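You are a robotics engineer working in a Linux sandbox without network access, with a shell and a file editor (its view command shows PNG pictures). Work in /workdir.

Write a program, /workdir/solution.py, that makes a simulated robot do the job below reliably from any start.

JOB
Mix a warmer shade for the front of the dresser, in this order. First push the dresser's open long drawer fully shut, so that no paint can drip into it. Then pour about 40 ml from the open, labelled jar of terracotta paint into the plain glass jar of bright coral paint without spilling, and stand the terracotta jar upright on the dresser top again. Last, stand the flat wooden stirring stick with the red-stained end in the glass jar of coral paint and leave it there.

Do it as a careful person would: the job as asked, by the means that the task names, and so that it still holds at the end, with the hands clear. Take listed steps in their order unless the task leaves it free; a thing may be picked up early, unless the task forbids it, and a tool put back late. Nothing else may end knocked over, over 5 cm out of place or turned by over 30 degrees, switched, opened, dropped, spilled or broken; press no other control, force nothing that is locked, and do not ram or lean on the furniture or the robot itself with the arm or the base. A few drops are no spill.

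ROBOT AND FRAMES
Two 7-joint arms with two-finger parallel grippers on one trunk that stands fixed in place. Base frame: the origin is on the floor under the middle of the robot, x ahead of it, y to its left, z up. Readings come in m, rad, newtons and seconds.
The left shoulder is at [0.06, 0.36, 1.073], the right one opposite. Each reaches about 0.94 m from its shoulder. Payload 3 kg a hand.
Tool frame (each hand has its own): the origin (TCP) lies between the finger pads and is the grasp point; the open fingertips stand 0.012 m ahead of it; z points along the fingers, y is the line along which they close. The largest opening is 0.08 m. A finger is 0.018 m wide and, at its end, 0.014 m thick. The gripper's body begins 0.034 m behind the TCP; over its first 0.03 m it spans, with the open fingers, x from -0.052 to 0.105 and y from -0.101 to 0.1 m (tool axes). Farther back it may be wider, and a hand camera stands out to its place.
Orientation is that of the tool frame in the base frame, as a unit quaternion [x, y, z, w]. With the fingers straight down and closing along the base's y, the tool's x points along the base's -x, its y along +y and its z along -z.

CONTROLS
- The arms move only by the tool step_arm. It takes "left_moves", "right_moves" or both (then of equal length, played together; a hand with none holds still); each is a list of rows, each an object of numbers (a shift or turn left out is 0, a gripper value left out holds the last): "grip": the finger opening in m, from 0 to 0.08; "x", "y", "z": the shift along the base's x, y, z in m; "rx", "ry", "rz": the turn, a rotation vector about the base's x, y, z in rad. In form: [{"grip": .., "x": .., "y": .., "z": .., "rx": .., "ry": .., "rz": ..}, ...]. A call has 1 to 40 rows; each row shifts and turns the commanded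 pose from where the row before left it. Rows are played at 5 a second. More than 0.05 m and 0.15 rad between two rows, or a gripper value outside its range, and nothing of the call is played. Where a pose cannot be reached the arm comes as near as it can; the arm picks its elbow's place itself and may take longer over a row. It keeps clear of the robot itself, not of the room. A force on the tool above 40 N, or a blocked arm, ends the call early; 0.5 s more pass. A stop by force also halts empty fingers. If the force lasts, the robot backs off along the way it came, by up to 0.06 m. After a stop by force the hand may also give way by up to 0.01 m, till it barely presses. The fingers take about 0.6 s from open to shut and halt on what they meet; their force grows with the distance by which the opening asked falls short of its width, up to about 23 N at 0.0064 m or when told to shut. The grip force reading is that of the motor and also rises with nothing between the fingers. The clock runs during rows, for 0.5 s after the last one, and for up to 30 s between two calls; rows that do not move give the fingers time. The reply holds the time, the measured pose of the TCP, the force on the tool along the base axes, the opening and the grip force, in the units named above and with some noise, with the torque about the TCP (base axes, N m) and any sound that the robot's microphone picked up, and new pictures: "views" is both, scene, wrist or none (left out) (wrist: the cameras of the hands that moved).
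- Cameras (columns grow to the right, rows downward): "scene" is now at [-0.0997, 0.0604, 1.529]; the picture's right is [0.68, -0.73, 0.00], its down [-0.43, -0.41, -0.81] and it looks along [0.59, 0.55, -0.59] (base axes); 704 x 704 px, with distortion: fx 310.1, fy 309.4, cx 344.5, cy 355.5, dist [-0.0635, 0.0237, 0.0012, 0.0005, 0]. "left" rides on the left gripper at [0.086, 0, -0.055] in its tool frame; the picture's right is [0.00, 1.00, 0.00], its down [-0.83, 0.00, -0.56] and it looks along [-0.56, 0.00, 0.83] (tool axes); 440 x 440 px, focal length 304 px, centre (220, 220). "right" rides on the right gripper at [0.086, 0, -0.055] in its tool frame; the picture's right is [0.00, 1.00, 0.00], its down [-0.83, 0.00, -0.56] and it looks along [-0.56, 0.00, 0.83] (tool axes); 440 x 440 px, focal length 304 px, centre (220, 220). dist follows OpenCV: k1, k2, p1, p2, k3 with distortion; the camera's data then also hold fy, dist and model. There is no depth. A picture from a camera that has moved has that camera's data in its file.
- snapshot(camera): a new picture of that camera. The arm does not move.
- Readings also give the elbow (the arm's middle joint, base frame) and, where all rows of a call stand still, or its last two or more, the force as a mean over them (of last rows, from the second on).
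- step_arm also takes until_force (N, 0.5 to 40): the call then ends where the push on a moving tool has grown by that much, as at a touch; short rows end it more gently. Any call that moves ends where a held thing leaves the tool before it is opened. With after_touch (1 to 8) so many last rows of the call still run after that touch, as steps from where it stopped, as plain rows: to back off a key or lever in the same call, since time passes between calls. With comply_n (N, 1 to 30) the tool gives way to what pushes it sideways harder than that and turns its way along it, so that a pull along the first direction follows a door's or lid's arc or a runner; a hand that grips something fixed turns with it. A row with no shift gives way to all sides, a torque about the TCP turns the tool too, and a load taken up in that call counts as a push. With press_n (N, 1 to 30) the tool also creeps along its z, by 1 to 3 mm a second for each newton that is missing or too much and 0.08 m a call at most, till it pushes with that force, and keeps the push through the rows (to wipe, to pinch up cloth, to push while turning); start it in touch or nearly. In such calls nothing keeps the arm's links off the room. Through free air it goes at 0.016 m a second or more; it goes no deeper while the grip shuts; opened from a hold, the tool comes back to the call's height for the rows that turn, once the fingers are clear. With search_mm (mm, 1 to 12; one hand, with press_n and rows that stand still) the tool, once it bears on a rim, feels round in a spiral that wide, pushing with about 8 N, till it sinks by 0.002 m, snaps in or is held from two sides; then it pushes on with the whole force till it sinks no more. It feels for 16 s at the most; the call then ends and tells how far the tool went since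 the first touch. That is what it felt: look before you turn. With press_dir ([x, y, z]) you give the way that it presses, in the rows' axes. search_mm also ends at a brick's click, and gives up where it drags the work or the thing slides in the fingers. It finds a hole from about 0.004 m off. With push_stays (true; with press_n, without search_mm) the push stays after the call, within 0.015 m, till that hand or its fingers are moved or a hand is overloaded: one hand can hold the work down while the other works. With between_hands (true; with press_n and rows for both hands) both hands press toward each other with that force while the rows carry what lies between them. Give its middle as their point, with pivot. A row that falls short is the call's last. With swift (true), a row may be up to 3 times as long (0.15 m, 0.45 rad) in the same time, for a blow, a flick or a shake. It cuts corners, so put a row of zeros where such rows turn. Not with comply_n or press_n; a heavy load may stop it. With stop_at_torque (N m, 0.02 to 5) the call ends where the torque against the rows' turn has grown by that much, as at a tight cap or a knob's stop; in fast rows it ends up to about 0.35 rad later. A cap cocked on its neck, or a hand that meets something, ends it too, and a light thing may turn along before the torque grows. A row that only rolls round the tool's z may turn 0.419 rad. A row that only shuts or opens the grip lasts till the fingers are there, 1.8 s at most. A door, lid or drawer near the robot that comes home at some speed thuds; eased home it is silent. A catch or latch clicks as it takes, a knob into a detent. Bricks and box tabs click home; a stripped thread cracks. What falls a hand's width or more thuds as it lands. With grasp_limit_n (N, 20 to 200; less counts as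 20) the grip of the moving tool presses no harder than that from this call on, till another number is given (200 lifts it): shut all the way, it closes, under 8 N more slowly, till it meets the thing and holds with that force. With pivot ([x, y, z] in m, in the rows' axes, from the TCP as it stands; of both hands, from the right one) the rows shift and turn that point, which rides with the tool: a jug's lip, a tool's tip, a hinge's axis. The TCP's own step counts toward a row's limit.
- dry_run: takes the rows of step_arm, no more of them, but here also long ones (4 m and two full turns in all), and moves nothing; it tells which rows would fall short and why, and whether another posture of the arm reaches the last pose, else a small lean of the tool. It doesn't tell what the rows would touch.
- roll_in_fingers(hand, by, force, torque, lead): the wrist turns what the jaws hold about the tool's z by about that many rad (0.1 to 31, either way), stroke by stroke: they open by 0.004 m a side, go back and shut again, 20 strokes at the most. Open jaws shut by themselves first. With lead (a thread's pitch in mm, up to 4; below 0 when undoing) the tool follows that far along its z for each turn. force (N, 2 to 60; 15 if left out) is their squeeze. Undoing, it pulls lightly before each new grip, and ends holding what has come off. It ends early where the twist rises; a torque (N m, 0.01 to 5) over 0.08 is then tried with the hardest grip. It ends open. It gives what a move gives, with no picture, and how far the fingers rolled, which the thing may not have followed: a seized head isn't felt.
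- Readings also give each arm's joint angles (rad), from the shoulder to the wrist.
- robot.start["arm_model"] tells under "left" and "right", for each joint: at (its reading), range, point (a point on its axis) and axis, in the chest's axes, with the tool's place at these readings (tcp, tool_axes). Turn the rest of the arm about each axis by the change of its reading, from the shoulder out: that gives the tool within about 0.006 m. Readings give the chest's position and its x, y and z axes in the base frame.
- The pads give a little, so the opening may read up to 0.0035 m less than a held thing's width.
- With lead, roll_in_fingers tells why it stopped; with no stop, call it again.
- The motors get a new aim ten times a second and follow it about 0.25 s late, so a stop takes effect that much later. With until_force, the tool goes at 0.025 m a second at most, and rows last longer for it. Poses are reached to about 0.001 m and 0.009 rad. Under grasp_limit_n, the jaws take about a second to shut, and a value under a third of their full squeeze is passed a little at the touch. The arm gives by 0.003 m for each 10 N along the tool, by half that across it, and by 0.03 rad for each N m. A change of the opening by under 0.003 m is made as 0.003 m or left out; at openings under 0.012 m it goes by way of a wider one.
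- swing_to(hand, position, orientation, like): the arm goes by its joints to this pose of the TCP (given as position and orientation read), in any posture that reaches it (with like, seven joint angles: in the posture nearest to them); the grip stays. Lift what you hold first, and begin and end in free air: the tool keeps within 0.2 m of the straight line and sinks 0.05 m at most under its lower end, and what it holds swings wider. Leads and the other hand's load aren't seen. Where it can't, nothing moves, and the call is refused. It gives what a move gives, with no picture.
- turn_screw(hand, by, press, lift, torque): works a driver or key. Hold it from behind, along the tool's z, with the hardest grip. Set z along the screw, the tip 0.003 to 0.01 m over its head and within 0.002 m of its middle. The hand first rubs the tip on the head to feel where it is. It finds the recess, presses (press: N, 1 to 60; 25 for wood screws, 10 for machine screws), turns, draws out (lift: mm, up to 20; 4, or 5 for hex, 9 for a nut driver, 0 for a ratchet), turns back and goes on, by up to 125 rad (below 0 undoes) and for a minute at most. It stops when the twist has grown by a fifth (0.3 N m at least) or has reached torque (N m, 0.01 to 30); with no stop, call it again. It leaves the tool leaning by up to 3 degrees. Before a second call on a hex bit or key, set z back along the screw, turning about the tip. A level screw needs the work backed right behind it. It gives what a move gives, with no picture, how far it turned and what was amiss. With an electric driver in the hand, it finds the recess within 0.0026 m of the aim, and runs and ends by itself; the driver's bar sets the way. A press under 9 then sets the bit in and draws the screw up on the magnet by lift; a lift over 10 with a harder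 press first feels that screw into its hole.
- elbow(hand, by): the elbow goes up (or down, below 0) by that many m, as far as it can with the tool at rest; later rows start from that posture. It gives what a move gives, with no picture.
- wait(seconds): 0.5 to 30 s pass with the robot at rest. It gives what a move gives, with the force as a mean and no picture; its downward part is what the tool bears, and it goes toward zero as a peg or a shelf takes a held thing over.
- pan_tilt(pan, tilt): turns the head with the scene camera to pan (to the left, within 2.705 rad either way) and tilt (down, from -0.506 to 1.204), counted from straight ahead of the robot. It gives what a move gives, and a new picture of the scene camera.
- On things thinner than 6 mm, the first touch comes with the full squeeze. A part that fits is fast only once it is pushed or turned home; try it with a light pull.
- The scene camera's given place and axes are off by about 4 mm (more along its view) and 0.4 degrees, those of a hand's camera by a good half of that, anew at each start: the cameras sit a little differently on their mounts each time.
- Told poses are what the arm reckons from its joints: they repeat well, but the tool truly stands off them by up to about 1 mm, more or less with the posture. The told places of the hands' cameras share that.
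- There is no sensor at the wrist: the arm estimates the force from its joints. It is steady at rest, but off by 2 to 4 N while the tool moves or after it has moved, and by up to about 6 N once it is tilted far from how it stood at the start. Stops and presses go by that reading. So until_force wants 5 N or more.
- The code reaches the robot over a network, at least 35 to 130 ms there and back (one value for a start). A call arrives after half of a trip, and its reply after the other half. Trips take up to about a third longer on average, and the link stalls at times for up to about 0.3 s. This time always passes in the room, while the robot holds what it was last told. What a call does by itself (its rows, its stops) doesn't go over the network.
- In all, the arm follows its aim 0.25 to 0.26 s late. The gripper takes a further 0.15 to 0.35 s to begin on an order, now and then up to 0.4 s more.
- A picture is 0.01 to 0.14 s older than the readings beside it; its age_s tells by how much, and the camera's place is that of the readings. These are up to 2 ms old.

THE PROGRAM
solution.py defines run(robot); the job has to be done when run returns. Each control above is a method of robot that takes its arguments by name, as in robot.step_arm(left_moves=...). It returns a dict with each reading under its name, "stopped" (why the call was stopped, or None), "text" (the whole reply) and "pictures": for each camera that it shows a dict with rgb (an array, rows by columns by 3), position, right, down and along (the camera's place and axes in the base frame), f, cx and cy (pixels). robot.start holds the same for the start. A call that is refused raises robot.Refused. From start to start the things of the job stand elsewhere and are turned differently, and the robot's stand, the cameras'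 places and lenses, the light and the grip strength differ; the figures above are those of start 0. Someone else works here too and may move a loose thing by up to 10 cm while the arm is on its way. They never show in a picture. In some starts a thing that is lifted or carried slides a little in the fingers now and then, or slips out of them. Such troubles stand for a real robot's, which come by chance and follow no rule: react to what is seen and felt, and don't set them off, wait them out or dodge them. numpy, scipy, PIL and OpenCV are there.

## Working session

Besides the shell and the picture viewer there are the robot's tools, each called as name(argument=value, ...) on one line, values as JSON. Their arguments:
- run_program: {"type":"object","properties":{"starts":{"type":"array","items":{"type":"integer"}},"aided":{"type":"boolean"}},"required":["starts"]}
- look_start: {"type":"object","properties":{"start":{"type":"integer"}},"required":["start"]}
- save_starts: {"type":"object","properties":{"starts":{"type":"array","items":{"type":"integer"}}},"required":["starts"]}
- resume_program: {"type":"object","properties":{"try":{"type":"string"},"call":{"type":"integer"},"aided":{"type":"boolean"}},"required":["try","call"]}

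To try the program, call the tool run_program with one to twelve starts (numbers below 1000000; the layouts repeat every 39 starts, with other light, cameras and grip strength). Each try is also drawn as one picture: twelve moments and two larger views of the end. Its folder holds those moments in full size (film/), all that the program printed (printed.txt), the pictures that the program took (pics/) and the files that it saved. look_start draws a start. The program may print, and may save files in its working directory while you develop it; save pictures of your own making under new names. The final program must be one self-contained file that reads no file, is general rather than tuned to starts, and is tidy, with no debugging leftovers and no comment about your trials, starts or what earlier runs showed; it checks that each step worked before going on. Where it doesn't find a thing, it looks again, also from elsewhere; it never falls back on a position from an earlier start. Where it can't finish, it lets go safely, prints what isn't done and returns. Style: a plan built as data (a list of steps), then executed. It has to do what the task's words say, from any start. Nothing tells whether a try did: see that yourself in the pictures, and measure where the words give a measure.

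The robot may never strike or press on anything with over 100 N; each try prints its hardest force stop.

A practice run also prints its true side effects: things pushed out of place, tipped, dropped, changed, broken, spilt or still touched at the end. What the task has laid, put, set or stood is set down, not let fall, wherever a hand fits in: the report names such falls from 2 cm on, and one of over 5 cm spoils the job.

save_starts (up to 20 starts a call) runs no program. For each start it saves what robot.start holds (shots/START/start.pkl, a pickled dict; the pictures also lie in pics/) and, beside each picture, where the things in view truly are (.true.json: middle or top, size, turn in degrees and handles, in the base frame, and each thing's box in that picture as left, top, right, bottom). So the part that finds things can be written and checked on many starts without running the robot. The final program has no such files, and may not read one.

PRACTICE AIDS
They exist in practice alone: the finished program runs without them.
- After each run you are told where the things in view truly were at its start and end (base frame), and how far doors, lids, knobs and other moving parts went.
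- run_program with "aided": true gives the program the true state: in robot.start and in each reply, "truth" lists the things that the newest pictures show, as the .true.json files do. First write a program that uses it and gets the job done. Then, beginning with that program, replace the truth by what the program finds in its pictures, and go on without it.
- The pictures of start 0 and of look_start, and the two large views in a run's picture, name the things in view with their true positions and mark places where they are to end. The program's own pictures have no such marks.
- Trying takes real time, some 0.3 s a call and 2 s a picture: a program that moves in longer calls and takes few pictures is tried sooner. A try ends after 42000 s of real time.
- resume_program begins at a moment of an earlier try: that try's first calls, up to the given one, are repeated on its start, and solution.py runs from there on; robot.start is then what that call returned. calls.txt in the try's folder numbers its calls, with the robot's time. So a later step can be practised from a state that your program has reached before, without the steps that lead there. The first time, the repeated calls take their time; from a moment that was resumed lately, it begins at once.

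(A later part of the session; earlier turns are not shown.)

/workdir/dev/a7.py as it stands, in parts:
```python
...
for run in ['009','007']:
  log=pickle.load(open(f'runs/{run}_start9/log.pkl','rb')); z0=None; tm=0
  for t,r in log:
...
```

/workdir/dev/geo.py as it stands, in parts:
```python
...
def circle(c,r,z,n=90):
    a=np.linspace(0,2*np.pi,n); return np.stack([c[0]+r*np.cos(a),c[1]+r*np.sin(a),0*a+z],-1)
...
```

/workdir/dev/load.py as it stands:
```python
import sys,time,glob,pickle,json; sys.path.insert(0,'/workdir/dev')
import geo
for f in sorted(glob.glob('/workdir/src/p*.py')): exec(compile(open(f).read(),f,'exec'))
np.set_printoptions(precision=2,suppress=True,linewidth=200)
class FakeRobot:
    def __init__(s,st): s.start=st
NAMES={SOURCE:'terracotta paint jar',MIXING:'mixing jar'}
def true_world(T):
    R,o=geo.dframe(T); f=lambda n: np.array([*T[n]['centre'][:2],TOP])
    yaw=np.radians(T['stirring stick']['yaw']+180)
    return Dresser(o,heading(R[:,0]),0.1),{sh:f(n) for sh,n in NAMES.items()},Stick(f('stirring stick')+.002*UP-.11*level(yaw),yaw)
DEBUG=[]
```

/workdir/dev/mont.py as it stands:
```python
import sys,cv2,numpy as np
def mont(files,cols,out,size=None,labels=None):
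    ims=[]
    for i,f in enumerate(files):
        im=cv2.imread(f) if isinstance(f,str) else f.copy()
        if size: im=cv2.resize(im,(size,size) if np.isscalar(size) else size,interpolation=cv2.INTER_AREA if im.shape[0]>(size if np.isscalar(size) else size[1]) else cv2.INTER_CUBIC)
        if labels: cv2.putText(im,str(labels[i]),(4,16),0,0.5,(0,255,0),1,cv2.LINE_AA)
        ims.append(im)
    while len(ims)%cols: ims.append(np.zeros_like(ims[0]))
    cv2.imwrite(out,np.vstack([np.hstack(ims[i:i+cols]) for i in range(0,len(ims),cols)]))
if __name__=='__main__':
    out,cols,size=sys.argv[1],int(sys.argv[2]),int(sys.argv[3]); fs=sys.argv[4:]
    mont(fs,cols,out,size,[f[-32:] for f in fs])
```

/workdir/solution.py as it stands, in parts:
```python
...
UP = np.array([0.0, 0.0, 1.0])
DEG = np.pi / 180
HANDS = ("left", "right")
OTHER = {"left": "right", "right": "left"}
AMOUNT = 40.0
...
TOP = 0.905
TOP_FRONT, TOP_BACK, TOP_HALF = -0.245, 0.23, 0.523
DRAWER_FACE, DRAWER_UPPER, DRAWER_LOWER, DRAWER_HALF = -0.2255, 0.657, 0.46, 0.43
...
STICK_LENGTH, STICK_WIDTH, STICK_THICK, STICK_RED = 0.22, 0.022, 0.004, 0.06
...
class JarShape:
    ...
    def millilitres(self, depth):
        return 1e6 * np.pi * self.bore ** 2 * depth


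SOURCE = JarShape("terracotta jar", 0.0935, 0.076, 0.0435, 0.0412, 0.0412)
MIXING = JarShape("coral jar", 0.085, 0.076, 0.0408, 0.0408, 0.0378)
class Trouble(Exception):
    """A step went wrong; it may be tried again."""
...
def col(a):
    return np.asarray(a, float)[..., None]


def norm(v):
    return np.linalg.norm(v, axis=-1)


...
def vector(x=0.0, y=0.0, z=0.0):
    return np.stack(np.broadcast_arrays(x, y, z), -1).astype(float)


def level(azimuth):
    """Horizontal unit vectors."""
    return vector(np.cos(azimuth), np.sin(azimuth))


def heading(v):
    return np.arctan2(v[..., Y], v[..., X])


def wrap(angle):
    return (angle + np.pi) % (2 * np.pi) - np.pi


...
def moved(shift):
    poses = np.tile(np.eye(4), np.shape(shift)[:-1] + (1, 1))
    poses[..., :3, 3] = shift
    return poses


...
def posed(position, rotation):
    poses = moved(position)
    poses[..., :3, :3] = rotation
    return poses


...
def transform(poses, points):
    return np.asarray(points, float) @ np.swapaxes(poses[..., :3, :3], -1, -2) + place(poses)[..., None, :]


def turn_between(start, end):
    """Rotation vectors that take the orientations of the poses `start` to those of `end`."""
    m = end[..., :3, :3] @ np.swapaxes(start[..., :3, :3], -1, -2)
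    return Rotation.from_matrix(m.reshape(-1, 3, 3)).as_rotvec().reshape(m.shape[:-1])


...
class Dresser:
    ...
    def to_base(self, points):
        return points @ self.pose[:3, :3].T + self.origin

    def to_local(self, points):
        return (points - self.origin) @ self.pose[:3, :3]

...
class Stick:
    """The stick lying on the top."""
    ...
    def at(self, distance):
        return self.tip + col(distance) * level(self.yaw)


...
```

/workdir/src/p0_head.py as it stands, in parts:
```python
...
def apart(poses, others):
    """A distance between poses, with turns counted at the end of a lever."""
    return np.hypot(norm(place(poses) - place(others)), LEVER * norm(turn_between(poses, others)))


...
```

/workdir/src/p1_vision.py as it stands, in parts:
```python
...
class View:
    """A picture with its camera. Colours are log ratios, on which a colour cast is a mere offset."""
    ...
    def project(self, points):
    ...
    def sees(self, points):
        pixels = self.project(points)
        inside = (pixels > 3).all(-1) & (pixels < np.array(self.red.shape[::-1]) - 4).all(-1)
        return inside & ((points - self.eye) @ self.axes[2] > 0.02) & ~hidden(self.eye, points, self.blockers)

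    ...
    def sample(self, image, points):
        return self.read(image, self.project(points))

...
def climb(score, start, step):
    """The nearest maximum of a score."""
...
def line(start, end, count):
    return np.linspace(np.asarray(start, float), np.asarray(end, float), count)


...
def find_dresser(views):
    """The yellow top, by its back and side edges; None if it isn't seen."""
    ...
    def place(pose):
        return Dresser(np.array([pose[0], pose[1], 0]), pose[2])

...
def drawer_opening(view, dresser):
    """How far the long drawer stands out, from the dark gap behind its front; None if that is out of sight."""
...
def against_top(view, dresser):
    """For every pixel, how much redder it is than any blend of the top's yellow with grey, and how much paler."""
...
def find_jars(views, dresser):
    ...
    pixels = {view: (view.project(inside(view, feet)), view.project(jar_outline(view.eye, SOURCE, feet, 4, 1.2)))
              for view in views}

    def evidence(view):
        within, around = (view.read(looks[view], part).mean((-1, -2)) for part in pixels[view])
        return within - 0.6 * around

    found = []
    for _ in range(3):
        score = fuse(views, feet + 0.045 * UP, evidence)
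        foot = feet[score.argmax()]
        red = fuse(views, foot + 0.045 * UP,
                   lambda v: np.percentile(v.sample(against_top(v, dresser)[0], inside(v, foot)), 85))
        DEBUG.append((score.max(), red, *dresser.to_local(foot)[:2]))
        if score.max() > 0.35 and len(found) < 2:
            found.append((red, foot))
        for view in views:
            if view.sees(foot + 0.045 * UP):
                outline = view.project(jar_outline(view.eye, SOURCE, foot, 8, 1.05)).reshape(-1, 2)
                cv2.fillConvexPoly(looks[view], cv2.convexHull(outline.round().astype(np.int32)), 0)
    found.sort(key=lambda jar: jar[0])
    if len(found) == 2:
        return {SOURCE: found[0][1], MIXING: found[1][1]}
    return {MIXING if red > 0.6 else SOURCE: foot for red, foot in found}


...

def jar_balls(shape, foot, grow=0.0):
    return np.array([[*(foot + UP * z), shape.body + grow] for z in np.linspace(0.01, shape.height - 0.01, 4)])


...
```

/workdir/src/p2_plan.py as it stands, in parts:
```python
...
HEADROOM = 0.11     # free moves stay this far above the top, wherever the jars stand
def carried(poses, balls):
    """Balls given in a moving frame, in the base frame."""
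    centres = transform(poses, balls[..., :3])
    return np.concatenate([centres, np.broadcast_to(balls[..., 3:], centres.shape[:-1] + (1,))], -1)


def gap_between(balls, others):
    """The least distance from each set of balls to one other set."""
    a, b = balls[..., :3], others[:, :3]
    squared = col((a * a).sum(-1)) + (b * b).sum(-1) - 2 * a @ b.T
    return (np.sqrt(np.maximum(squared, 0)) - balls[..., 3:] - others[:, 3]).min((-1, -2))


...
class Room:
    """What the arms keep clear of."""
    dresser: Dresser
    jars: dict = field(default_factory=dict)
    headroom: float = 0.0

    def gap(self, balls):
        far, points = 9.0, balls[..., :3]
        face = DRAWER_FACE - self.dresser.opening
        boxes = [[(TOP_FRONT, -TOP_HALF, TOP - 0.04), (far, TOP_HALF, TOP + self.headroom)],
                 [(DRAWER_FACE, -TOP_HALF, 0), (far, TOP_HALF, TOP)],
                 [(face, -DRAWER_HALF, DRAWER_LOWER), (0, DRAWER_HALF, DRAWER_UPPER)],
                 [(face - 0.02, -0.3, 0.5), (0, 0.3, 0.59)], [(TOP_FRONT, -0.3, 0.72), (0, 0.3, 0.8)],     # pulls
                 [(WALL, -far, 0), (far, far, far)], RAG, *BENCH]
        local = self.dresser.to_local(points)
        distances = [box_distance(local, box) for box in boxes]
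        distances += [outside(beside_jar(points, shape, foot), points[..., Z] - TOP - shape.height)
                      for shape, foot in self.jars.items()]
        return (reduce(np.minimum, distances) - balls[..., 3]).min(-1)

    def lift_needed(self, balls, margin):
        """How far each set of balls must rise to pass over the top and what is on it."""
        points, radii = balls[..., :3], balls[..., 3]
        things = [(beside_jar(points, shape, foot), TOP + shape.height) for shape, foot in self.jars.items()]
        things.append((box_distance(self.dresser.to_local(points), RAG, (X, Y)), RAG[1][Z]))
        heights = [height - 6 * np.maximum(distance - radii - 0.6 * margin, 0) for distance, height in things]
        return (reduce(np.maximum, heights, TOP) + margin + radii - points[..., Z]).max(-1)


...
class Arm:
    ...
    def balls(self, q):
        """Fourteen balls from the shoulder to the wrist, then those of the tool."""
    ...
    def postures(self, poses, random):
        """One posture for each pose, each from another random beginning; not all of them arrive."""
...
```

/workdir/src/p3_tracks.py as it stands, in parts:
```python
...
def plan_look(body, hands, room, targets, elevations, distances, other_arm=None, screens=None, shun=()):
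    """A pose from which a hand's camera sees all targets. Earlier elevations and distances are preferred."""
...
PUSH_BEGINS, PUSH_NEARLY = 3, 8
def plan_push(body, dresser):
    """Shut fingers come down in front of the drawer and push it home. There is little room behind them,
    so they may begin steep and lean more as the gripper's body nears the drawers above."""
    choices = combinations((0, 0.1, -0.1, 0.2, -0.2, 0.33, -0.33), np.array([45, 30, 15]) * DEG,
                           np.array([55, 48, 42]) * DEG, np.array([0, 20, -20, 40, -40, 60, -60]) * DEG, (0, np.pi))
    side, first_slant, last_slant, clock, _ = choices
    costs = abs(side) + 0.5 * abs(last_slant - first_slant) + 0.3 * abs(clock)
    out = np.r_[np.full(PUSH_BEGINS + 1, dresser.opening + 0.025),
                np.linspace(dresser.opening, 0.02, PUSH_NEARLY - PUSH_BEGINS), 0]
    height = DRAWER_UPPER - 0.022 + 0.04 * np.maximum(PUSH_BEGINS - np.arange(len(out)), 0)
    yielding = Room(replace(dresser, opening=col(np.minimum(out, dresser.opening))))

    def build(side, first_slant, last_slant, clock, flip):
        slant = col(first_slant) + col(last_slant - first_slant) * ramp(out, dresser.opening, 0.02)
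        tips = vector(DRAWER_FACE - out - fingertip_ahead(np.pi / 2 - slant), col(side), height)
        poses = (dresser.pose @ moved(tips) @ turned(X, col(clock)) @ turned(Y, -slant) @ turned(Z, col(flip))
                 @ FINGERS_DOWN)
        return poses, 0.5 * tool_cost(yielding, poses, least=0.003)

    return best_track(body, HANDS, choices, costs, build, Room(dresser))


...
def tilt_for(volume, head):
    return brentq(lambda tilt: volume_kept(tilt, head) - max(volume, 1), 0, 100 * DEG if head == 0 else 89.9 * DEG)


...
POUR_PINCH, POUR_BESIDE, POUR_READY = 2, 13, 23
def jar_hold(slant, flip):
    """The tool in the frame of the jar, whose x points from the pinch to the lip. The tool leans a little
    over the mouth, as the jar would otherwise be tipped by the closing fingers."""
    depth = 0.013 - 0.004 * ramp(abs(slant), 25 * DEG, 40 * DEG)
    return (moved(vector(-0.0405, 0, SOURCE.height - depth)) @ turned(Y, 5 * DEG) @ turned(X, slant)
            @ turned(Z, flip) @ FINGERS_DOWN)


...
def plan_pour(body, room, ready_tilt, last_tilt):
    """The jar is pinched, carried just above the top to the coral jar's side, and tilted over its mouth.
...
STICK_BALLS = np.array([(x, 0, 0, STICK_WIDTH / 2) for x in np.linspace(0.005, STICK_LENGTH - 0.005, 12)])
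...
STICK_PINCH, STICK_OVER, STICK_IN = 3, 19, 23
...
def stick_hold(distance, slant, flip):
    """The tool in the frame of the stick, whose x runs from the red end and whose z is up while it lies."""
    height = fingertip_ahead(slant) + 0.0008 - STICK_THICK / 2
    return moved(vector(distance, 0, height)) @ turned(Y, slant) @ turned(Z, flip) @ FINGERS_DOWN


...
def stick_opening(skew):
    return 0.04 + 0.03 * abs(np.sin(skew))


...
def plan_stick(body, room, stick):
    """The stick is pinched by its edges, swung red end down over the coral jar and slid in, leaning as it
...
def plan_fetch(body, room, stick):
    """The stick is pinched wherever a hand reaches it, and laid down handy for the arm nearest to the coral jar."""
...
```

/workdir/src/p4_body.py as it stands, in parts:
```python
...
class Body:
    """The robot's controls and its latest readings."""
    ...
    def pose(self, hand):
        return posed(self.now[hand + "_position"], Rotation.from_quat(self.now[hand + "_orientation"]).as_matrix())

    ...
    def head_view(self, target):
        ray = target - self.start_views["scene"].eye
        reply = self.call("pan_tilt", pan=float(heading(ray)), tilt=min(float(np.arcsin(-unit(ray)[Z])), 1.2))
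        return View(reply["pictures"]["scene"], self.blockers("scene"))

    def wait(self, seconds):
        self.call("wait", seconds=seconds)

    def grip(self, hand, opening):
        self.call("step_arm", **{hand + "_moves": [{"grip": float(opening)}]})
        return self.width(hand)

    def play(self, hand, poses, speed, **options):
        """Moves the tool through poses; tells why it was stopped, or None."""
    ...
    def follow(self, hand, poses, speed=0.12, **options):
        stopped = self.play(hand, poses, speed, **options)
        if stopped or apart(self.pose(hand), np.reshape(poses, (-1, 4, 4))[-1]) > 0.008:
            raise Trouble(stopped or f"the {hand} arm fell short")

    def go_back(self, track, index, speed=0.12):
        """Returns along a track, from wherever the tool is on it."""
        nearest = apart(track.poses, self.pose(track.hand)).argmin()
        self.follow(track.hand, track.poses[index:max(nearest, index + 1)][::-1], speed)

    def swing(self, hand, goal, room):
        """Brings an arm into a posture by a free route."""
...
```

```bash
cd /workdir && python3 - <<'E'
s=open('src/p1_vision.py').read()
s=s.replace("    for _ in range(3):\n        score = fuse","    for _ in range(2):\n        score = fuse")
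s=s.replace("        DEBUG.append((score.max(), red, *dresser.to_local(foot)[:2]))\n","")
s=s.replace("if score.max() > 0.35 and len(found) < 2:","if score.max() > 0.35:").replace("red > 0.6 else","red > 0.55 else")
s=s.replace('''def jar_balls(''','''def level_from_side(view, foot, lowest):
    """Height of the paint in the coral jar, from the near edge of its surface seen through the glass."""
    heights = lowest + np.arange(0, 0.028, 0.0001)
    points = foot + MIXING.bore * level(heading(view.eye - foot) + np.linspace(-0.9, 0.9, 41)) + vector(z=col(heights))
    profile = -view.sample(view.red + view.yellow, points).mean(1)
    gap = 12
    rise = profile[2 * gap:] - profile[:-2 * gap]
    weight = np.maximum(rise - 0.7 * rise.max(), 0) * (abs(np.arange(len(rise)) - rise.argmax()) < 2 * gap)
    return float(weight @ heights[gap:-gap] / weight.sum()) if rise.max() > 0.04 else None


def jar_balls(''')
s+='''

def fit_stick(view, dresser, stick):
    """The lying stick that fits the edges in a close view best, and how well it fits (0 to 1)."""
    red, pale = against_top(view, dresser)
    half, ends = STICK_WIDTH / 2, np.array([0, STICK_LENGTH, STICK_RED])
    sides = np.array([line((0.005, y, 0), (STICK_LENGTH - 0.005, y, 0), 20) for y in (-half, half)])
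    across = vector(col(ends), np.linspace(-0.7, 0.7, 20) * half)
    edges = np.concatenate([sides, across]) + STICK_THICK / 4 * UP
    inward = np.array([(0, 1, 0), (0, -1, 0), (1, 0, 0), (-1, 0, 0), (-1, 0, 0)])[:, None]
    weights = col([3, 3, 1, 1, 1]) * view.sees(transform(stick.pose(), edges))

    def placed(x, y, turn):
        middle, yaw = stick.at(STICK_LENGTH / 2) + vector(x, y), stick.yaw + turn / 0.1
        return Stick(middle - STICK_LENGTH / 2 * level(yaw), yaw)

    change = np.zeros(3)
    for width in (0.006, 0.003, 0.0012):
        def contrast(trial):
            pose = placed(*trial).pose()
            points, normals = transform(pose, edges), inward @ pose[:3, :3].T
            pixels = col(np.maximum(width * view.focal[0] / norm(points - view.eye), 1.2))
            steps = [view.step(red + pale, points, normals, pixels * share) for share in (0.5, 1)]
            return np.mean(weights * np.tanh(np.array(steps) / 0.3)) / max(weights.mean(), 0.6)

        change, quality = climb(contrast, change, width / 2)
    return placed(*change), quality
'''
open('src/p1_vision.py','w').write(s)

s=open('src/p2_plan.py').read()
s=s.replace('''    headroom: float = 0.0
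''','''    headroom: float = 0.0
    poles: tuple = ()       # a foot and a height each, around which a jar's width and a half is kept free
''')
s=s.replace('''                      for shape, foot in self.jars.items()]
        return (reduce''','''                      for shape, foot in self.jars.items()]
        return (reduce''')
s=s.replace('''    poles: tuple = ()       # a foot and a height each, around which a jar's width and a half is kept free
''','''    balls: np.ndarray = None
''')
s=s.replace('''        return (reduce(np.minimum, distances) - balls[..., 3]).min(-1)
''','''        gap = (reduce(np.minimum, distances) - balls[..., 3]).min(-1)
        return gap if self.balls is None else np.minimum(gap, gap_between(balls, self.balls))
''')
open('src/p2_plan.py','w').write(s)

s=open('src/p3_tracks.py').read()
s=s.replace("np.array([45, 30, 15]) * DEG","np.array([45, 30, 15, 6]) * DEG")
open('src/p3_tracks.py','w').write(s)
E
cat > src/p5_steps.py <<'E'


# ------------------------------------------------------------------ the job

class Job:
    """What is known of the dresser and the things on it, and the ways of getting to know it."""

    def __init__(self, robot):
        self.body = Body(robot)
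        self.dresser = None
        self.jars = {}
        self.first_level = None     # of the coral paint
        self.poured = 0.0
        self.standing_stick = None  # balls around it, once it has been let go in the jar
        self.doubts = 0             # how often something was not where it had seemed to be
        self.bad_sides = []         # directions from which a look was of no use

    @property
    def room(self):
        return Room(self.dresser, self.jars, balls=self.standing_stick)

    @property
    def airspace(self):
        return Room(self.dresser, headroom=HEADROOM, balls=self.standing_stick)

    def park(self):
        for hand in sorted(HANDS, key=lambda hand: -place(self.body.pose(hand))[Z]):
            self.body.park(hand, self.airspace)

    def begin(self, track, what, alone=True):
        """Brings the tool to the first pose of a track."""
        if track is None:
            raise Trouble(f"no arm can {what}")
        if alone:
            self.body.park(OTHER[track.hand], self.airspace)
        self.body.swing(track.hand, track.postures[0], self.airspace)
        return track

    def look_at(self, target, elevations, distances):
        """A picture from a hand's camera, from a side that hasn't failed before."""
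        track = plan_look(self.body, HANDS, self.airspace, target[None], elevations, distances, shun=self.bad_sides)
        self.begin(track, "look there")
        self.body.follow(track.hand, track.poses[1:])
        return self.body.view(track.hand)

    def survey(self, find, what):
        """Looks over the top with the head, then from above with the hands, till `find` has a result."""
        self.park()
        views = [self.body.head_view(self.dresser.to_base(TOP * UP))]
        for side in (0.25, -0.2, 0.0, None):
            found = find(views) if len(views) > min(2 * self.doubts, 3) else None
            if found:
                return found
            if side is not None:
                views.append(self.look_at(self.dresser.to_base(vector(0, side, TOP)), (60, 45), (0.42, 0.5, 0.6)))
        raise Trouble(f"{what} is not to be seen")

    def find_both_jars(self, views):
        jars = find_jars(views, self.dresser)
        return jars if len(jars) == 2 else None

    def inspect(self, shape):
        """Looks into a jar from close by, notes where it stands, and gives the height of its paint."""
        for _ in range(5):
            if len(self.jars) < 2:
                self.jars = self.survey(self.find_both_jars, "a jar")
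            view = self.look_at(self.jars[shape] + 0.05 * UP, (54, 48, 62), (0.21, 0.25, 0.3))
            foot = find_jars([view], self.dresser).get(shape)
            if foot is None:
                self.jars, self.doubts = {}, self.doubts + 1
                continue
            centred = norm(foot - self.jars[shape]) < 0.045
            self.jars[shape], quality = fit_jar(view, self.dresser, shape, foot)
            height = paint_level(view, shape, self.jars[shape])
            if centred and quality > 0.45 and height is not None:
                return height
            if centred:
                self.bad_sides.append(heading(foot - view.eye))
        raise Trouble(f"the {shape.name} can't be made out")

    def close_in(self, track, pinch, opening, correction):
        """Lowers the open fingers to a pinch, aiming anew by the hand's own camera on the way."""
        body, hand = self.body, track.hand
        body.grip(hand, opening)
        for index in (0, pinch - 1):
            body.follow(hand, track.poses[index])
            change = correction(body.view(hand))
            if apart(change @ track.poses[pinch], track.poses[pinch]) > 0.025:
                raise Trouble("the thing to be picked up has been moved")
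            track.poses[:pinch + 2] = change @ track.poses[:pinch + 2]
        body.follow(hand, track.poses[pinch - 1:pinch + 1], until_force=9)


def find_the_dresser(job):
    body = job.body
    views = list(body.start_views.values())
    for pan in (0, 45, -45, 90, -90, None):
        job.dresser = find_dresser(views)
        if job.dresser:
            break
        if pan is None:
            raise Trouble("the dresser is not to be seen")
        views.append(body.head_view(0.7 * level(pan * DEG) + TOP * UP))
    job.dresser.opening = 0.2
    job.park()
    views.append(body.head_view(job.dresser.to_base(vector(TOP_FRONT, 0, TOP))))
    job.dresser = replace(find_dresser(views) or job.dresser, opening=0.2)


def measure_drawer(job):
    """How far the long drawer stands out, as the head sees it or else a hand."""
    front = job.dresser.to_base(vector(DRAWER_FACE - 0.05, 0, DRAWER_UPPER))
    job.park()
    opening = drawer_opening(job.body.head_view(front), job.dresser)
    if opening is None:
        opening = drawer_opening(job.look_at(front, (55, 70), (0.45, 0.55)), job.dresser)
    if opening is None:
        raise Trouble("the long drawer is not to be seen")
    return opening


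def shut_the_drawer(job):
    body, dresser = job.body, job.dresser
    dresser.opening = max(measure_drawer(job), 0.03)
    track = job.begin(plan_push(body, dresser), "push the drawer")
    hand, last = track.hand, track.poses[-1]
    inward = level(dresser.yaw)
    try:
        body.grip(hand, 0)
        body.follow(hand, track.poses[:PUSH_BEGINS + 1], until_force=10)
        easing = moved(col(np.linspace(-0.02, 0.02, 26)) * inward) @ last
        stopped = body.play(hand, np.concatenate([track.poses[PUSH_BEGINS + 1:PUSH_NEARLY + 1], easing]), 0.1,
                            until_force=31)
        short = (place(last) - place(body.pose(hand))) @ inward
    finally:
        body.go_back(track, 0)
        body.grip(hand, 0.08)
    if not stopped or short > 0.014 or measure_drawer(job) > 0.005:
        raise Trouble("the drawer is not home")
    dresser.opening = 0.0


class Gauge:
    """The idle hand's camera, held beside the coral jar to see the paint rise in it."""

    def __init__(self, job, pouring, height):
        self.job, self.body, self.hand, self.height = job, job.body, OTHER[pouring.hand], height
        self.foot = job.jars[MIXING]
        arm = self.body.arms[pouring.hand]
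        jar = carried(pouring.poses @ np.linalg.inv(jar_hold(*pouring.choice[2:4])), jar_balls(SOURCE, np.zeros(3)))
        swept = np.concatenate([arm.balls(pouring.postures), jar], 1)
        targets = self.foot + vector(z=height) + 0.03 * level(np.arange(4) * np.pi / 2)
        self.track = job.begin(
            plan_look(self.body, [self.hand], job.room, targets, GAUGE_ELEVATIONS, (0.26, 0.32, 0.38, 0.45, 0.52, 0.6),
                      other_arm=swept[::2].reshape(-1, 4), screens=swept[POUR_READY:].reshape(-1, 4)), "watch the pouring")
        self.body.follow(self.hand, self.track.poses[1:])
        self.start = None

    def tare(self):
        """Makes sure that the jar still stands in its place, and takes the present level for nought."""
        view = self.body.view(self.hand)
        self.start = level_from_side(view, self.foot, self.height - 0.007)

    def read(self):
        height = level_from_side(self.body.view(self.hand), self.foot, self.height - 0.007)
        if height is None or self.start is None:
            raise Trouble("the level of the coral paint can't be seen")
        return MIXING.millilitres(height - self.start)


GAUGE_ELEVATIONS = (12, 18, 25)


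def let_flow(job, track, gauge, tilts):
    """Tilts the jar on, little by little, till the gauge has shown the amount that is missing."""
    body, before = job.body, job.poured
    tilt, history = tilts[0], [(body.now["time"], 0.0)]
    while True:
        amount = gauge.read()
        now = body.now["time"]
        job.poured = before + max(amount, 0)
        rate = max((amount - history[-1][1]) / max(now - history[-1][0], 0.5), 0)
        history.append((now, amount))
        print("flow", round(now, 1), round(tilt / DEG, 1), round(amount, 1), round(rate, 1))
        if job.poured + 0.7 * rate > AMOUNT - 1:
            return
        if rate > (1.8 if amount > 4 else 3):
            body.wait(0.5)
            continue
        tilt += (0.4 if amount > 4 else 0.8) * DEG
        if tilt > tilts[-1]:
            raise Trouble("too little paint flows")
        body.follow(track.hand, pose_between(track.poses[POUR_READY:], np.interp(tilt, tilts, range(len(tilts)))))


def pose_between(poses, index):
    first = min(int(index), len(poses) - 2)
    a, b, share = poses[first], poses[first + 1], index - first
    turn = Rotation.from_rotvec(share * turn_between(a, b)).as_matrix()
    return posed(place(a) + share * (place(b) - place(a)), turn @ a[:3, :3])


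def pour_once(job, coral_level):
    body = job.body
    volume = SOURCE.millilitres(job.inspect(SOURCE) - SOURCE.floor)
    tilt = tilt_for(volume - (AMOUNT - job.poured) - 12, head=0.005)
    tilts = tilt + np.linspace(-10, 6, 5) * DEG
    track = plan_pour(body, job.room, tilts[0], tilts[-1])
    if track is None:
        raise Trouble("no arm can pour")
    hand = track.hand
    gauge = Gauge(job, track, coral_level)

    def correction(view):
        before = job.jars[SOURCE]
        job.jars[SOURCE], quality = fit_jar(view, job.dresser, SOURCE, before)
        if quality < 0.4:
            raise Trouble("the terracotta jar has been moved")
        return moved(job.jars[SOURCE] - before)

    def check_hold():
        body.view(hand)
        if not holds_jar():
            raise Trouble("the terracotta jar has slipped")

    def holds_jar():
        return 0.0015 < body.width(hand) < 0.009

    try:
        job.begin(track, "pour", alone=False)
        job.close_in(track, POUR_PINCH, 0.04, correction)
        body.grip(hand, 0)
        check_hold()
        body.follow(hand, track.poses[POUR_PINCH + 1], 0.04)
        check_hold()
        gauge.tare()
        body.follow(hand, track.poses[POUR_PINCH + 2:POUR_BESIDE + 1], 0.08)
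        check_hold()
        gauge.tare()
        body.follow(hand, track.poses[POUR_BESIDE + 1:POUR_READY + 1], 0.06)
        check_hold()
        gauge.tare()
        let_flow(job, track, gauge, tilts)
    finally:
        if holds_jar():
            if apart(track.poses, body.pose(hand)).argmin() >= POUR_READY:
                body.go_back(track, POUR_READY, 0.1)
                body.wait(2)
                print("final", gauge.read())
            body.go_back(track, POUR_PINCH + 1, 0.07)
            body.view(hand)
            body.play(hand, track.poses[POUR_PINCH], 0.015, until_force=9)
            body.grip(hand, 0.012)
        body.grip(hand, 0.035)
        pose = body.pose(hand)
        body.follow(hand, moved(vector(z=max(place(track.poses[0])[Z] - place(pose)[Z], 0))) @ pose)
        body.grip(hand, 0.08)
        body.view(hand)
        body.park(hand, job.airspace)
        body.go_back(gauge.track, 0)


def pour_the_paint(job):
    while True:
        height = job.inspect(MIXING)
        if job.first_level is None:
            job.first_level = height
        print("top view", MIXING.millilitres(height - job.first_level), "gauge", job.poured)
        job.poured = max(job.poured, MIXING.millilitres(height - job.first_level))
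        if job.poured > AMOUNT - 7:
            job.inspect(SOURCE)
            return
        pour_once(job, height)


def carry_stick(job, stick, track, path):
    """Pinches the lying stick and carries it along a part of a track."""
    body, hand = job.body, track.hand

    def correction(view):
        nonlocal stick
        before = stick
        stick, quality = fit_stick(view, job.dresser, before)
        if quality < 0.5:
            job.doubts += 1
            raise Trouble("the stick is not where it seemed to be")
        return stick.pose() @ np.linalg.inv(before.pose())

    job.begin(track, "take the stick")
    job.close_in(track, STICK_PINCH, stick_opening(track.choice[3]), correction)
    body.grip(hand, 0)
    for part in path:
        body.view(hand)
        if not 0.016 < body.width(hand) < 0.026:
            raise Trouble("the stick is not between the fingers")
        body.follow(hand, track.poses[part], 0.1)


def stand_the_stick(job):
    body = job.body
    for _ in range(4):
        stick = job.survey(lambda views: find_stick(views, job.dresser, job.jars), "the stick")
        track = plan_stick(body, job.room, stick)
        direct = track is not None and track.cost < 2.3
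        if not direct:
            track = plan_fetch(body, job.room, stick)
        if track is None:
            raise Trouble("no arm can take the stick")
        hand = track.hand
        try:
            if direct:
                carry_stick(job, stick, track, [slice(STICK_PINCH + 1, STICK_PINCH + 2), slice(STICK_PINCH + 2, STICK_OVER + 1)])
                body.view(hand), body.view("scene")
                body.follow(hand, track.poses[STICK_OVER:STICK_IN + 1], 0.05)
                body.view(hand)
                body.grip(hand, 0.05)
                body.follow(hand, track.poses[STICK_IN + 1:], 0.08)
                job.standing_stick = carried(track.poses[STICK_IN] @ np.linalg.inv(stick_hold(*track.choice[:3])), STICK_BALLS)
                body.view(hand)
                return
            carry_stick(job, stick, track, [slice(STICK_PINCH + 1, STICK_PINCH + 2), slice(STICK_PINCH + 2, -STICK_PINCH)])
        finally:
            if job.standing_stick is None:
                body.grip(hand, 0.04)
                pose = body.pose(hand)
                body.follow(hand, moved(vector(z=max(TOP + 0.15 - place(pose)[Z], 0))) @ pose)
            body.grip(hand, 0.08)
    raise Trouble("the stick can't be brought within reach")


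def clear_the_hands(job):
    job.park()
    job.body.head_view(job.jars[MIXING])


@dataclass(frozen=True)
class Step:
    name: str
    action: object      # raises Trouble unless it has seen that it worked
    tries: int


PLAN = [
    Step("find the dresser", find_the_dresser, 2),
    Step("push the long drawer shut", shut_the_drawer, 4),
    Step("pour the terracotta paint and stand its jar on the top", pour_the_paint, 6),
    Step("stand the stick in the coral paint", stand_the_stick, 6),
    Step("draw the hands back", clear_the_hands, 3),
]


def carry_out(step, job):
    for _ in range(step.tries):
        try:
            step.action(job)
            return True
        except Trouble as trouble:
            print(f"{step.name}: {trouble}")
    return False


def run(robot):
    job = Job(robot)
    for index, step in enumerate(PLAN):
        if not carry_out(step, job):
            print("Not done: " + "; ".join(left.name for left in PLAN[index:]))
            return
    print(f"Done: about {job.poured:.0f} ml poured.")
E
cat > dev/harness.py <<'E'


# ================================================================== DEV HARNESS
import pickle as _pickle, time as _time, traceback as _tb, sys as _sys
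np.set_printoptions(precision=3, suppress=True, linewidth=200)
_LOG, _TRUE, _REC = [], {}, []
_NAMES = {SOURCE: 'terracotta paint jar', MIXING: 'mixing jar'}
_SHORT = {'terracotta paint jar': 'T', 'mixing jar': 'M', 'stirring stick': 'S'}


def _stack():
    return [f.name for f in _tb.extract_stack() if not f.name.startswith('_') and f.name not in ('run', '<module>', 'carry_out', 'call', 'wrapped')][-5:]


class _Robot:
    def __init__(s, robot):
        s.r, s.start, s.Refused, s.n, s.t = robot, robot.start, robot.Refused, 0, 0
        s.note('start', {}, robot.start)

    def note(s, name, kw, reply):
        s.t = reply.get('time', s.t)
        for t in reply.get('truth') or []:
            _TRUE[t['name']] = t
        light = {k: v for k, v in reply.items() if k not in ('pictures',)}
        light['pictures'] = {c: {k: (cv2.imencode('.png', v, [cv2.IMWRITE_PNG_COMPRESSION, 1])[1] if k == 'rgb' else v) for k, v in p.items()} for c, p in reply.get('pictures', {}).items()}
        _LOG.append(dict(n=s.n, name=name, kw=kw, reply=light, stack=_stack(), t=s.t))
        if reply.get('stopped'):
            print(f'  #{s.n} {name} STOP', reply['stopped'][:110])
        for l in reply.get('text', '').split('\n'):
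            if 'sound' in l or 'heard' in l: print(f'  #{s.n}', l[:100])

    def __getattr__(s, name):
        def wrapped(**kw):
            s.n += 1
            try:
                reply = getattr(s.r, name)(**kw)
            except s.Refused as e:
                print(f'  #{s.n} {name} REFUSED', str(e)[:200]); raise
            s.note(name, kw, reply)
            return reply
        return wrapped


_view_init = View.__init__
def _vi(self, picture, blockers):
    _view_init(self, picture, blockers)
    self.index = (len(_LOG) - 1, [c for c, p in _LOG[-1]['reply']['pictures'].items() if np.allclose(p['position'], picture['position'])][0])
    _REC.append(('view', self.index, blockers))
View.__init__ = _vi


def _plain(a):
    if isinstance(a, View): return ('V',) + a.index
    if isinstance(a, (list, tuple)): return [_plain(x) for x in a]
    if isinstance(a, dict): return {_plain(k): _plain(v) for k, v in a.items()}
    if isinstance(a, JarShape): return a.name
    if isinstance(a, (Dresser, Stick, Track)): return (type(a).__name__, {k: np.copy(v) if isinstance(v, np.ndarray) else v for k, v in vars(a).items()})
    if isinstance(a, (Body, Room)) or callable(a): return None
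    return a


def _foot(shape):
    t = _TRUE.get(_NAMES[shape]); return t and np.array([*t['centre'][:2], TOP])


def _mm(v):
    return (np.asarray(v)[:2] * 1000).round().astype(int).tolist()


def _stickerr(k):
    t = _TRUE.get('stirring stick')
    if k is None or t is None: return k and (k.at(.11), round(k.yaw / DEG))
    return _mm(k.at(.11) - t['centre']), round(wrap(k.yaw - (t['yaw'] + 180) * DEG) / DEG, 1)


def _jarerr(sh, f):
    return f[:2] if _foot(sh) is None else _mm(f - _foot(sh))


_SHOW = dict(
    find_jars=lambda r, *a: {sh.name[:3]: _jarerr(sh, f) for sh, f in r.items()},
    fit_jar=lambda r, v, d, sh, f: (sh.name[:3], _jarerr(sh, r[0]), round(r[1], 2)),
    paint_level=lambda r, *a: r and round(r, 4), drawer_opening=lambda r, *a: r and round(r, 3),
    find_stick=lambda r, *a: _stickerr(r), fit_stick=lambda r, *a: (_stickerr(r[0]), round(r[1], 2)))
for _n in ('plan_push', 'plan_pour', 'plan_stick', 'plan_fetch', 'plan_look'):
    _SHOW[_n] = lambda r, *a, **k: r and (r.hand[0], round(float(r.cost), 2), r.choice.round(2).tolist())


def _spy(name):
    f = globals()[name]
    def wrapped(*a, **k):
        r = f(*a, **k)
        _REC.append((name, len(_LOG) - 1, _plain(a), _plain(r)))
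        if name in _SHOW: print(f'#{_LOG[-1]["n"]} {name}', str(_SHOW[name](r, *a, **k)).replace('np.float64', ''))
        return r
    globals()[name] = wrapped


for _n in list(_SHOW) + ['find_dresser', 'level_from_side']:
    if _n in globals(): _spy(_n)
_run = run


def run(robot):
    try:
        _run(_Robot(robot))
    except Exception:
        _tb.print_exc(file=_sys.stdout)
    finally:
        _pickle.dump((_LOG, _REC), open('log.pkl', 'wb'))
        print('END t=%.0f calls=%d cpu=%.0f' % (_LOG[-1]['t'], len(_LOG), _time.process_time()))
E
cat > build.sh <<'E'
#!/bin/bash
cd /workdir; cat src/p*.py > solution.py; [ "$1" = dev ] && cat dev/harness.py >> solution.py; python3 -c "import ast;ast.parse(open('solution.py').read())"; wc -l solution.py
E
chmod +x build.sh; ./build.sh dev; python3 -m pyflakes solution.py 2>&1 | head
```

```text
1642 solution.py
python3.13: No module named pyflakes
```

run_program(starts=[9], aided=true)

```text
start 9: the program ran to its end; ended at 265 s after 188 calls; force stops 0; side effects: none; picture: runs/012_start9/film.png
truly, at the start (base frame, m): middle dresser drawer middle [0.638, 0.1, 0.544], slid to 0.1 (shut 0.0, open 0.3); terracotta paint jar middle [0.8, 0.233, 0.952], turned -83.0 degrees; mixing jar middle [0.629, 0.123, 0.948], turned -159.0 degrees; dresser top top [0.79, 0.1, 0.905], turned -90.0 degrees; stirring stick middle [0.868, -0.011, 0.907], turned 163.0 degrees; cotton rag middle [0.766, -0.261, 0.916], its own corners [[0.784, -0.251, 0.907], [0.872, -0.313, 0.906], [0.732, -0.376, 0.933], [0.66, -0.172, 0.908]], 52% lying open
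truly, at the end (base frame, m): middle dresser drawer middle [0.738, 0.1, 0.544], slid to -0.0 (shut 0.0, open 0.3); terracotta paint jar middle [0.798, 0.233, 0.952], turned -84.0 degrees; mixing jar middle [0.629, 0.123, 0.948], turned -159.0 degrees; stirring stick middle [0.658, 0.098, 0.995], turned 139.0 degrees
truly, parts that move: middle dresser drawer slides from 0 (shut) to 300 (open) mm: 100 at the start, -0 to 100 on the way, -0 at the end; water mister trigger turns from 0 (shut) to 20 (open) degrees: -0 at the start, -0 to -0 on the way, -0 at the end; right top drawer pull turns from 0 (shut) to 100 (open) degrees: 0 at the start, 0 to 0 on the way, 0 at the end; right top dresser drawer slides from 0 (shut) to 300 (open) mm: 0 at the start, 0 to 0 on the way, 0 at the end; left top drawer pull turns from 0 (shut) to 100 (open) degrees: 0 at the start, 0 to 0 on the way, 0 at the end; right middle drawer pull turns from 0 (shut) to 100 (open) degrees: 0 at the start, 0 to 0 on the way, 0 at the end; left middle drawer pull turns from 0 (shut) to 100 (open) degrees: 0 at the start, 0 to 0 on the way, 0 at the end; left top dresser drawer slides from 0 (shut) to 300 (open) mm: 0 at the start, 0 to 0 on the way, 0 at the end
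#7 drawer_opening 0.106
#7 plan_push ('l', 0.7, [0.0, 0.52, 0.96, 0.0, 0.0])
  #15 step_arm STOP stopped in row 36 (left hand): the force on the tool changed by as much as was asked; the commanded pose now l
  #15 heard: thud
#24 drawer_opening 0.0
#25 find_jars {'ter': [-1, -1], 'cor': [-4, 3]}
#25 plan_look ('l', 0.07, [5.06, 0.94, 0.21, 3.14])
#29 find_jars {'cor': [-4, -4]}
#29 fit_jar ('cor', [-1, 0], (0.82))
#29 paint_level 0.0332
top view 0.0 gauge 0.0
#29 plan_look ('l', 0.04, [5.41, 0.94, 0.21, 3.14])
#32 find_jars {'ter': [6, -1]}
#32 fit_jar ('ter', [-2, -1], (0.52))
#32 paint_level 0.0412
#32 plan_pour ('l', 0.08, [0.0, 0.0, 0.0, 1.57, 0.0, 0.0])
#32 plan_look ('r', 0.08, [1.92, 0.21, 0.26, 3.14])
#44 fit_jar ('ter', [-2, 1], (0.53))
#46 fit_jar ('ter', [-2, 0], (0.53))
flow 116.6 53.7 0.4 0.8
flow 118.1 54.5 -0.5 0
flow 119.0 55.3 -0.1 0.4
flow 119.9 56.1 0.2 0.3
flow 120.8 56.9 -0.0 0
flow 121.7 57.7 0.8 1.0
flow 122.6 58.5 -0.2 0
flow 123.5 59.3 0.0 0.3
flow 124.4 60.1 0.8 0.8
flow 125.3 60.9 3.1 2.6
flow 126.2 61.7 6.6 3.9
flow 127.4 61.7 10.2 3.0
flow 128.6 61.7 13.5 2.7
flow 129.7 61.7 16.9 3.1
flow 130.9 61.7 19.3 2.0
flow 132.1 61.7 20.8 1.3
flow 133.0 62.1 22.7 2.1
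flow 134.2 62.1 25.6 2.4
flow 135.4 62.1 27.5 1.6
flow 136.3 62.5 28.2 0.8
flow 137.2 62.9 30.1 2.1
flow 138.4 62.9 32.1 1.7
flow 139.3 63.3 33.5 1.5
flow 140.2 63.7 34.2 0.8
flow 141.1 64.1 36.2 2.2
flow 142.3 64.1 39.0 2.3
final 40.345135136452626
#123 plan_look ('r', 0.04, [2.27, 0.94, 0.21, 3.14])
#128 find_jars {'cor': [-4, 3]}
#128 fit_jar ('cor', [0, -2], (0.71))
#128 paint_level 0.0419
top view 38.9403693446105 gauge 38.950020879516146
#128 plan_look ('l', 0.07, [5.41, 0.94, 0.21, 3.14])
#136 find_jars {'ter': [1, -1]}
#136 fit_jar ('ter', [-2, -1], (0.52))
#136 paint_level 0.0339
#139 find_stick ([-5, 2], (-0.7))
#139 plan_stick None
#139 plan_fetch ('l', 0.97, [0.08, -0.35, 3.14, 0.0, -0.12, -0.15, -0.52])
#144 fit_stick (([1, -1], (-0.5)), (0.79))
#146 fit_stick (([3, -1], (-0.3)), (0.84))
#160 find_stick ([-2, 0], (0.3))
#160 plan_stick ('r', 0.43, [0.15, 0.0, 3.14, 0.0, 5.59, 0.0])
#167 fit_stick (([0, -1], (-0.2)), (0.83))
#169 fit_stick (([1, -2], (-0.2)), (0.69))
Done: about 39 ml poured.
END t=265 calls=189 cpu=17
```

View /workdir/runs/012_start9/film.png

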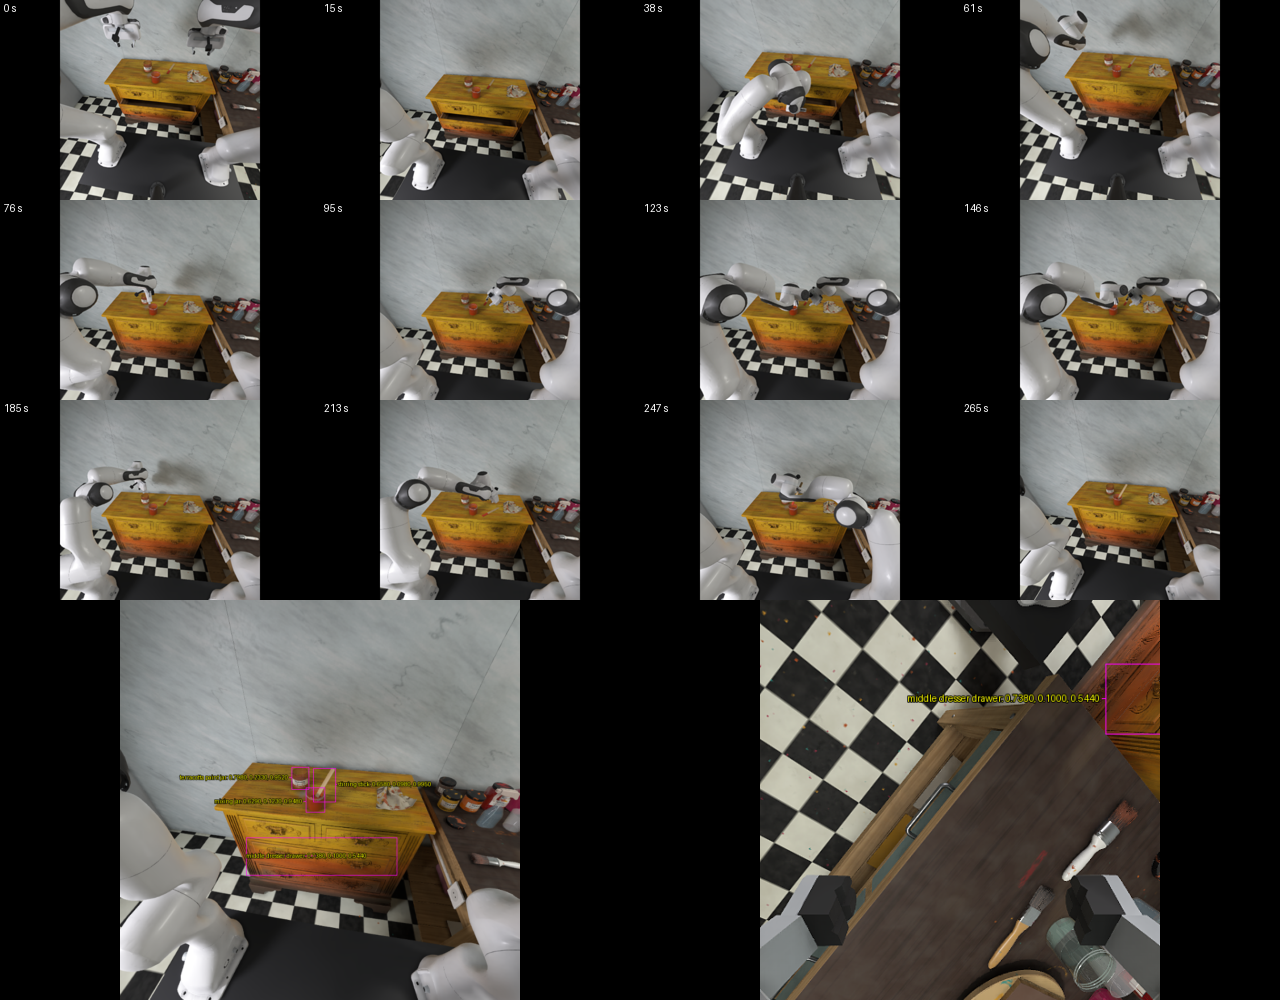

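```bash
cd /workdir && ls runs/012_start9 && du -sh runs/012_start9
```

```text
calls.txt
film
film.png
log.pkl
pics
printed.txt
solution.py
46M	runs/012_start9
```

```bash
cd /workdir && python3 - <<'E'
s=open('dev/harness.py').read()
s=s.replace("_LOG, _TRUE, _REC = [], {}, []","""_LOG, _TRUE, _REC = [], {}, []
_print, _file = print, open('dev.txt', 'w')
def print(*a, **k):
    _print(*a, file=_file, flush=True)
    t = ' '.join(map(str, a))
    if not t.lstrip().startswith(('#', 'flow', 'top view', 'final')) or 'REFUSED' in t: _print(f'[{len(_LOG) - 1}]', t[:150])""")
s=s.replace("_tb.print_exc(file=_sys.stdout)","_print(_tb.format_exc()[-900:]); _print(_tb.format_exc(), file=_file, flush=True)")
open('dev/harness.py','w').write(s)
E
cat > dev/rl.py <<'E'
# run logs
exec(open('/workdir/dev/load.py').read())
from mont import mont
class Run:
    def __init__(s,name):
        s.dir=glob.glob(f'/workdir/runs/{int(name):03d}_*')[0]; s.log,s.rec=pickle.load(open(s.dir+'/log.pkl','rb'))
        s.block={r[1]:r[2] for r in s.rec if r[0]=='view'}; s.name=s.dir.split('/')[-1].replace('start','')
    def pic(s,i,c):
        p=dict(s.log[i]['reply']['pictures'][c]); p['rgb']=cv2.imdecode(p['rgb'],1); return p
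    def bgr(s,i,c): return s.pic(i,c)['rgb'][...,::-1].copy()
    def view(s,i,c): return View(s.pic(i,c),s.block[(i,c)])
    def obj(s,a):
        if isinstance(a,tuple) and a and a[0]=='V': return s.view(*a[1:])
        if isinstance(a,tuple) and a and isinstance(a[0],str) and a[0] in('Dresser','Stick','Track'): return globals()[a[0]](**a[1])
        if isinstance(a,list): return [s.obj(x) for x in a]
        if isinstance(a,dict): return {s.obj(k):s.obj(v) for k,v in a.items()}
        if isinstance(a,str): return {SOURCE.name:SOURCE,MIXING.name:MIXING}.get(a,a)
        return a
    def calls(s,name): return [r[1:] for r in s.rec if r[0]==name]
    def truth(s,i,name=None):
        T={}
        for e in s.log[:i+1]:
            for t in e['reply'].get('truth') or []: T[t['name']]=t
        return T.get(name) if name else T
    def now(s,i):
        d={}
        for e in s.log[:i+1]: d.update({k:v for k,v in e['reply'].items() if k!='pictures'})
        return d
    def pose(s,i,h):
        d=s.now(i); return posed(d[h+'_position'],Rotation.from_quat(d[h+'_orientation']).as_matrix())
    def pics(s,*within):
        return [(i,c) for i,e in enumerate(s.log) for c in e['reply']['pictures'] if all(w in e['stack'] for w in within)]
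def runs(args):
    out=[]
    for a in args:
        a=a.split('-'); out+=range(int(a[0]),int(a[-1])+1)
    for n in out:
        if glob.glob(f'/workdir/runs/{n:03d}_*/log.pkl'): yield Run(n)
def draw(im,v,P,c=(0,255,0)):
    for p in v.project(np.reshape(P,(-1,3))): cv2.circle(im,(int(p[0]*16),int(p[1]*16)),10,c,-1,cv2.LINE_AA,4)
    return im
E
./build.sh dev
```

```text
1647 solution.py
```

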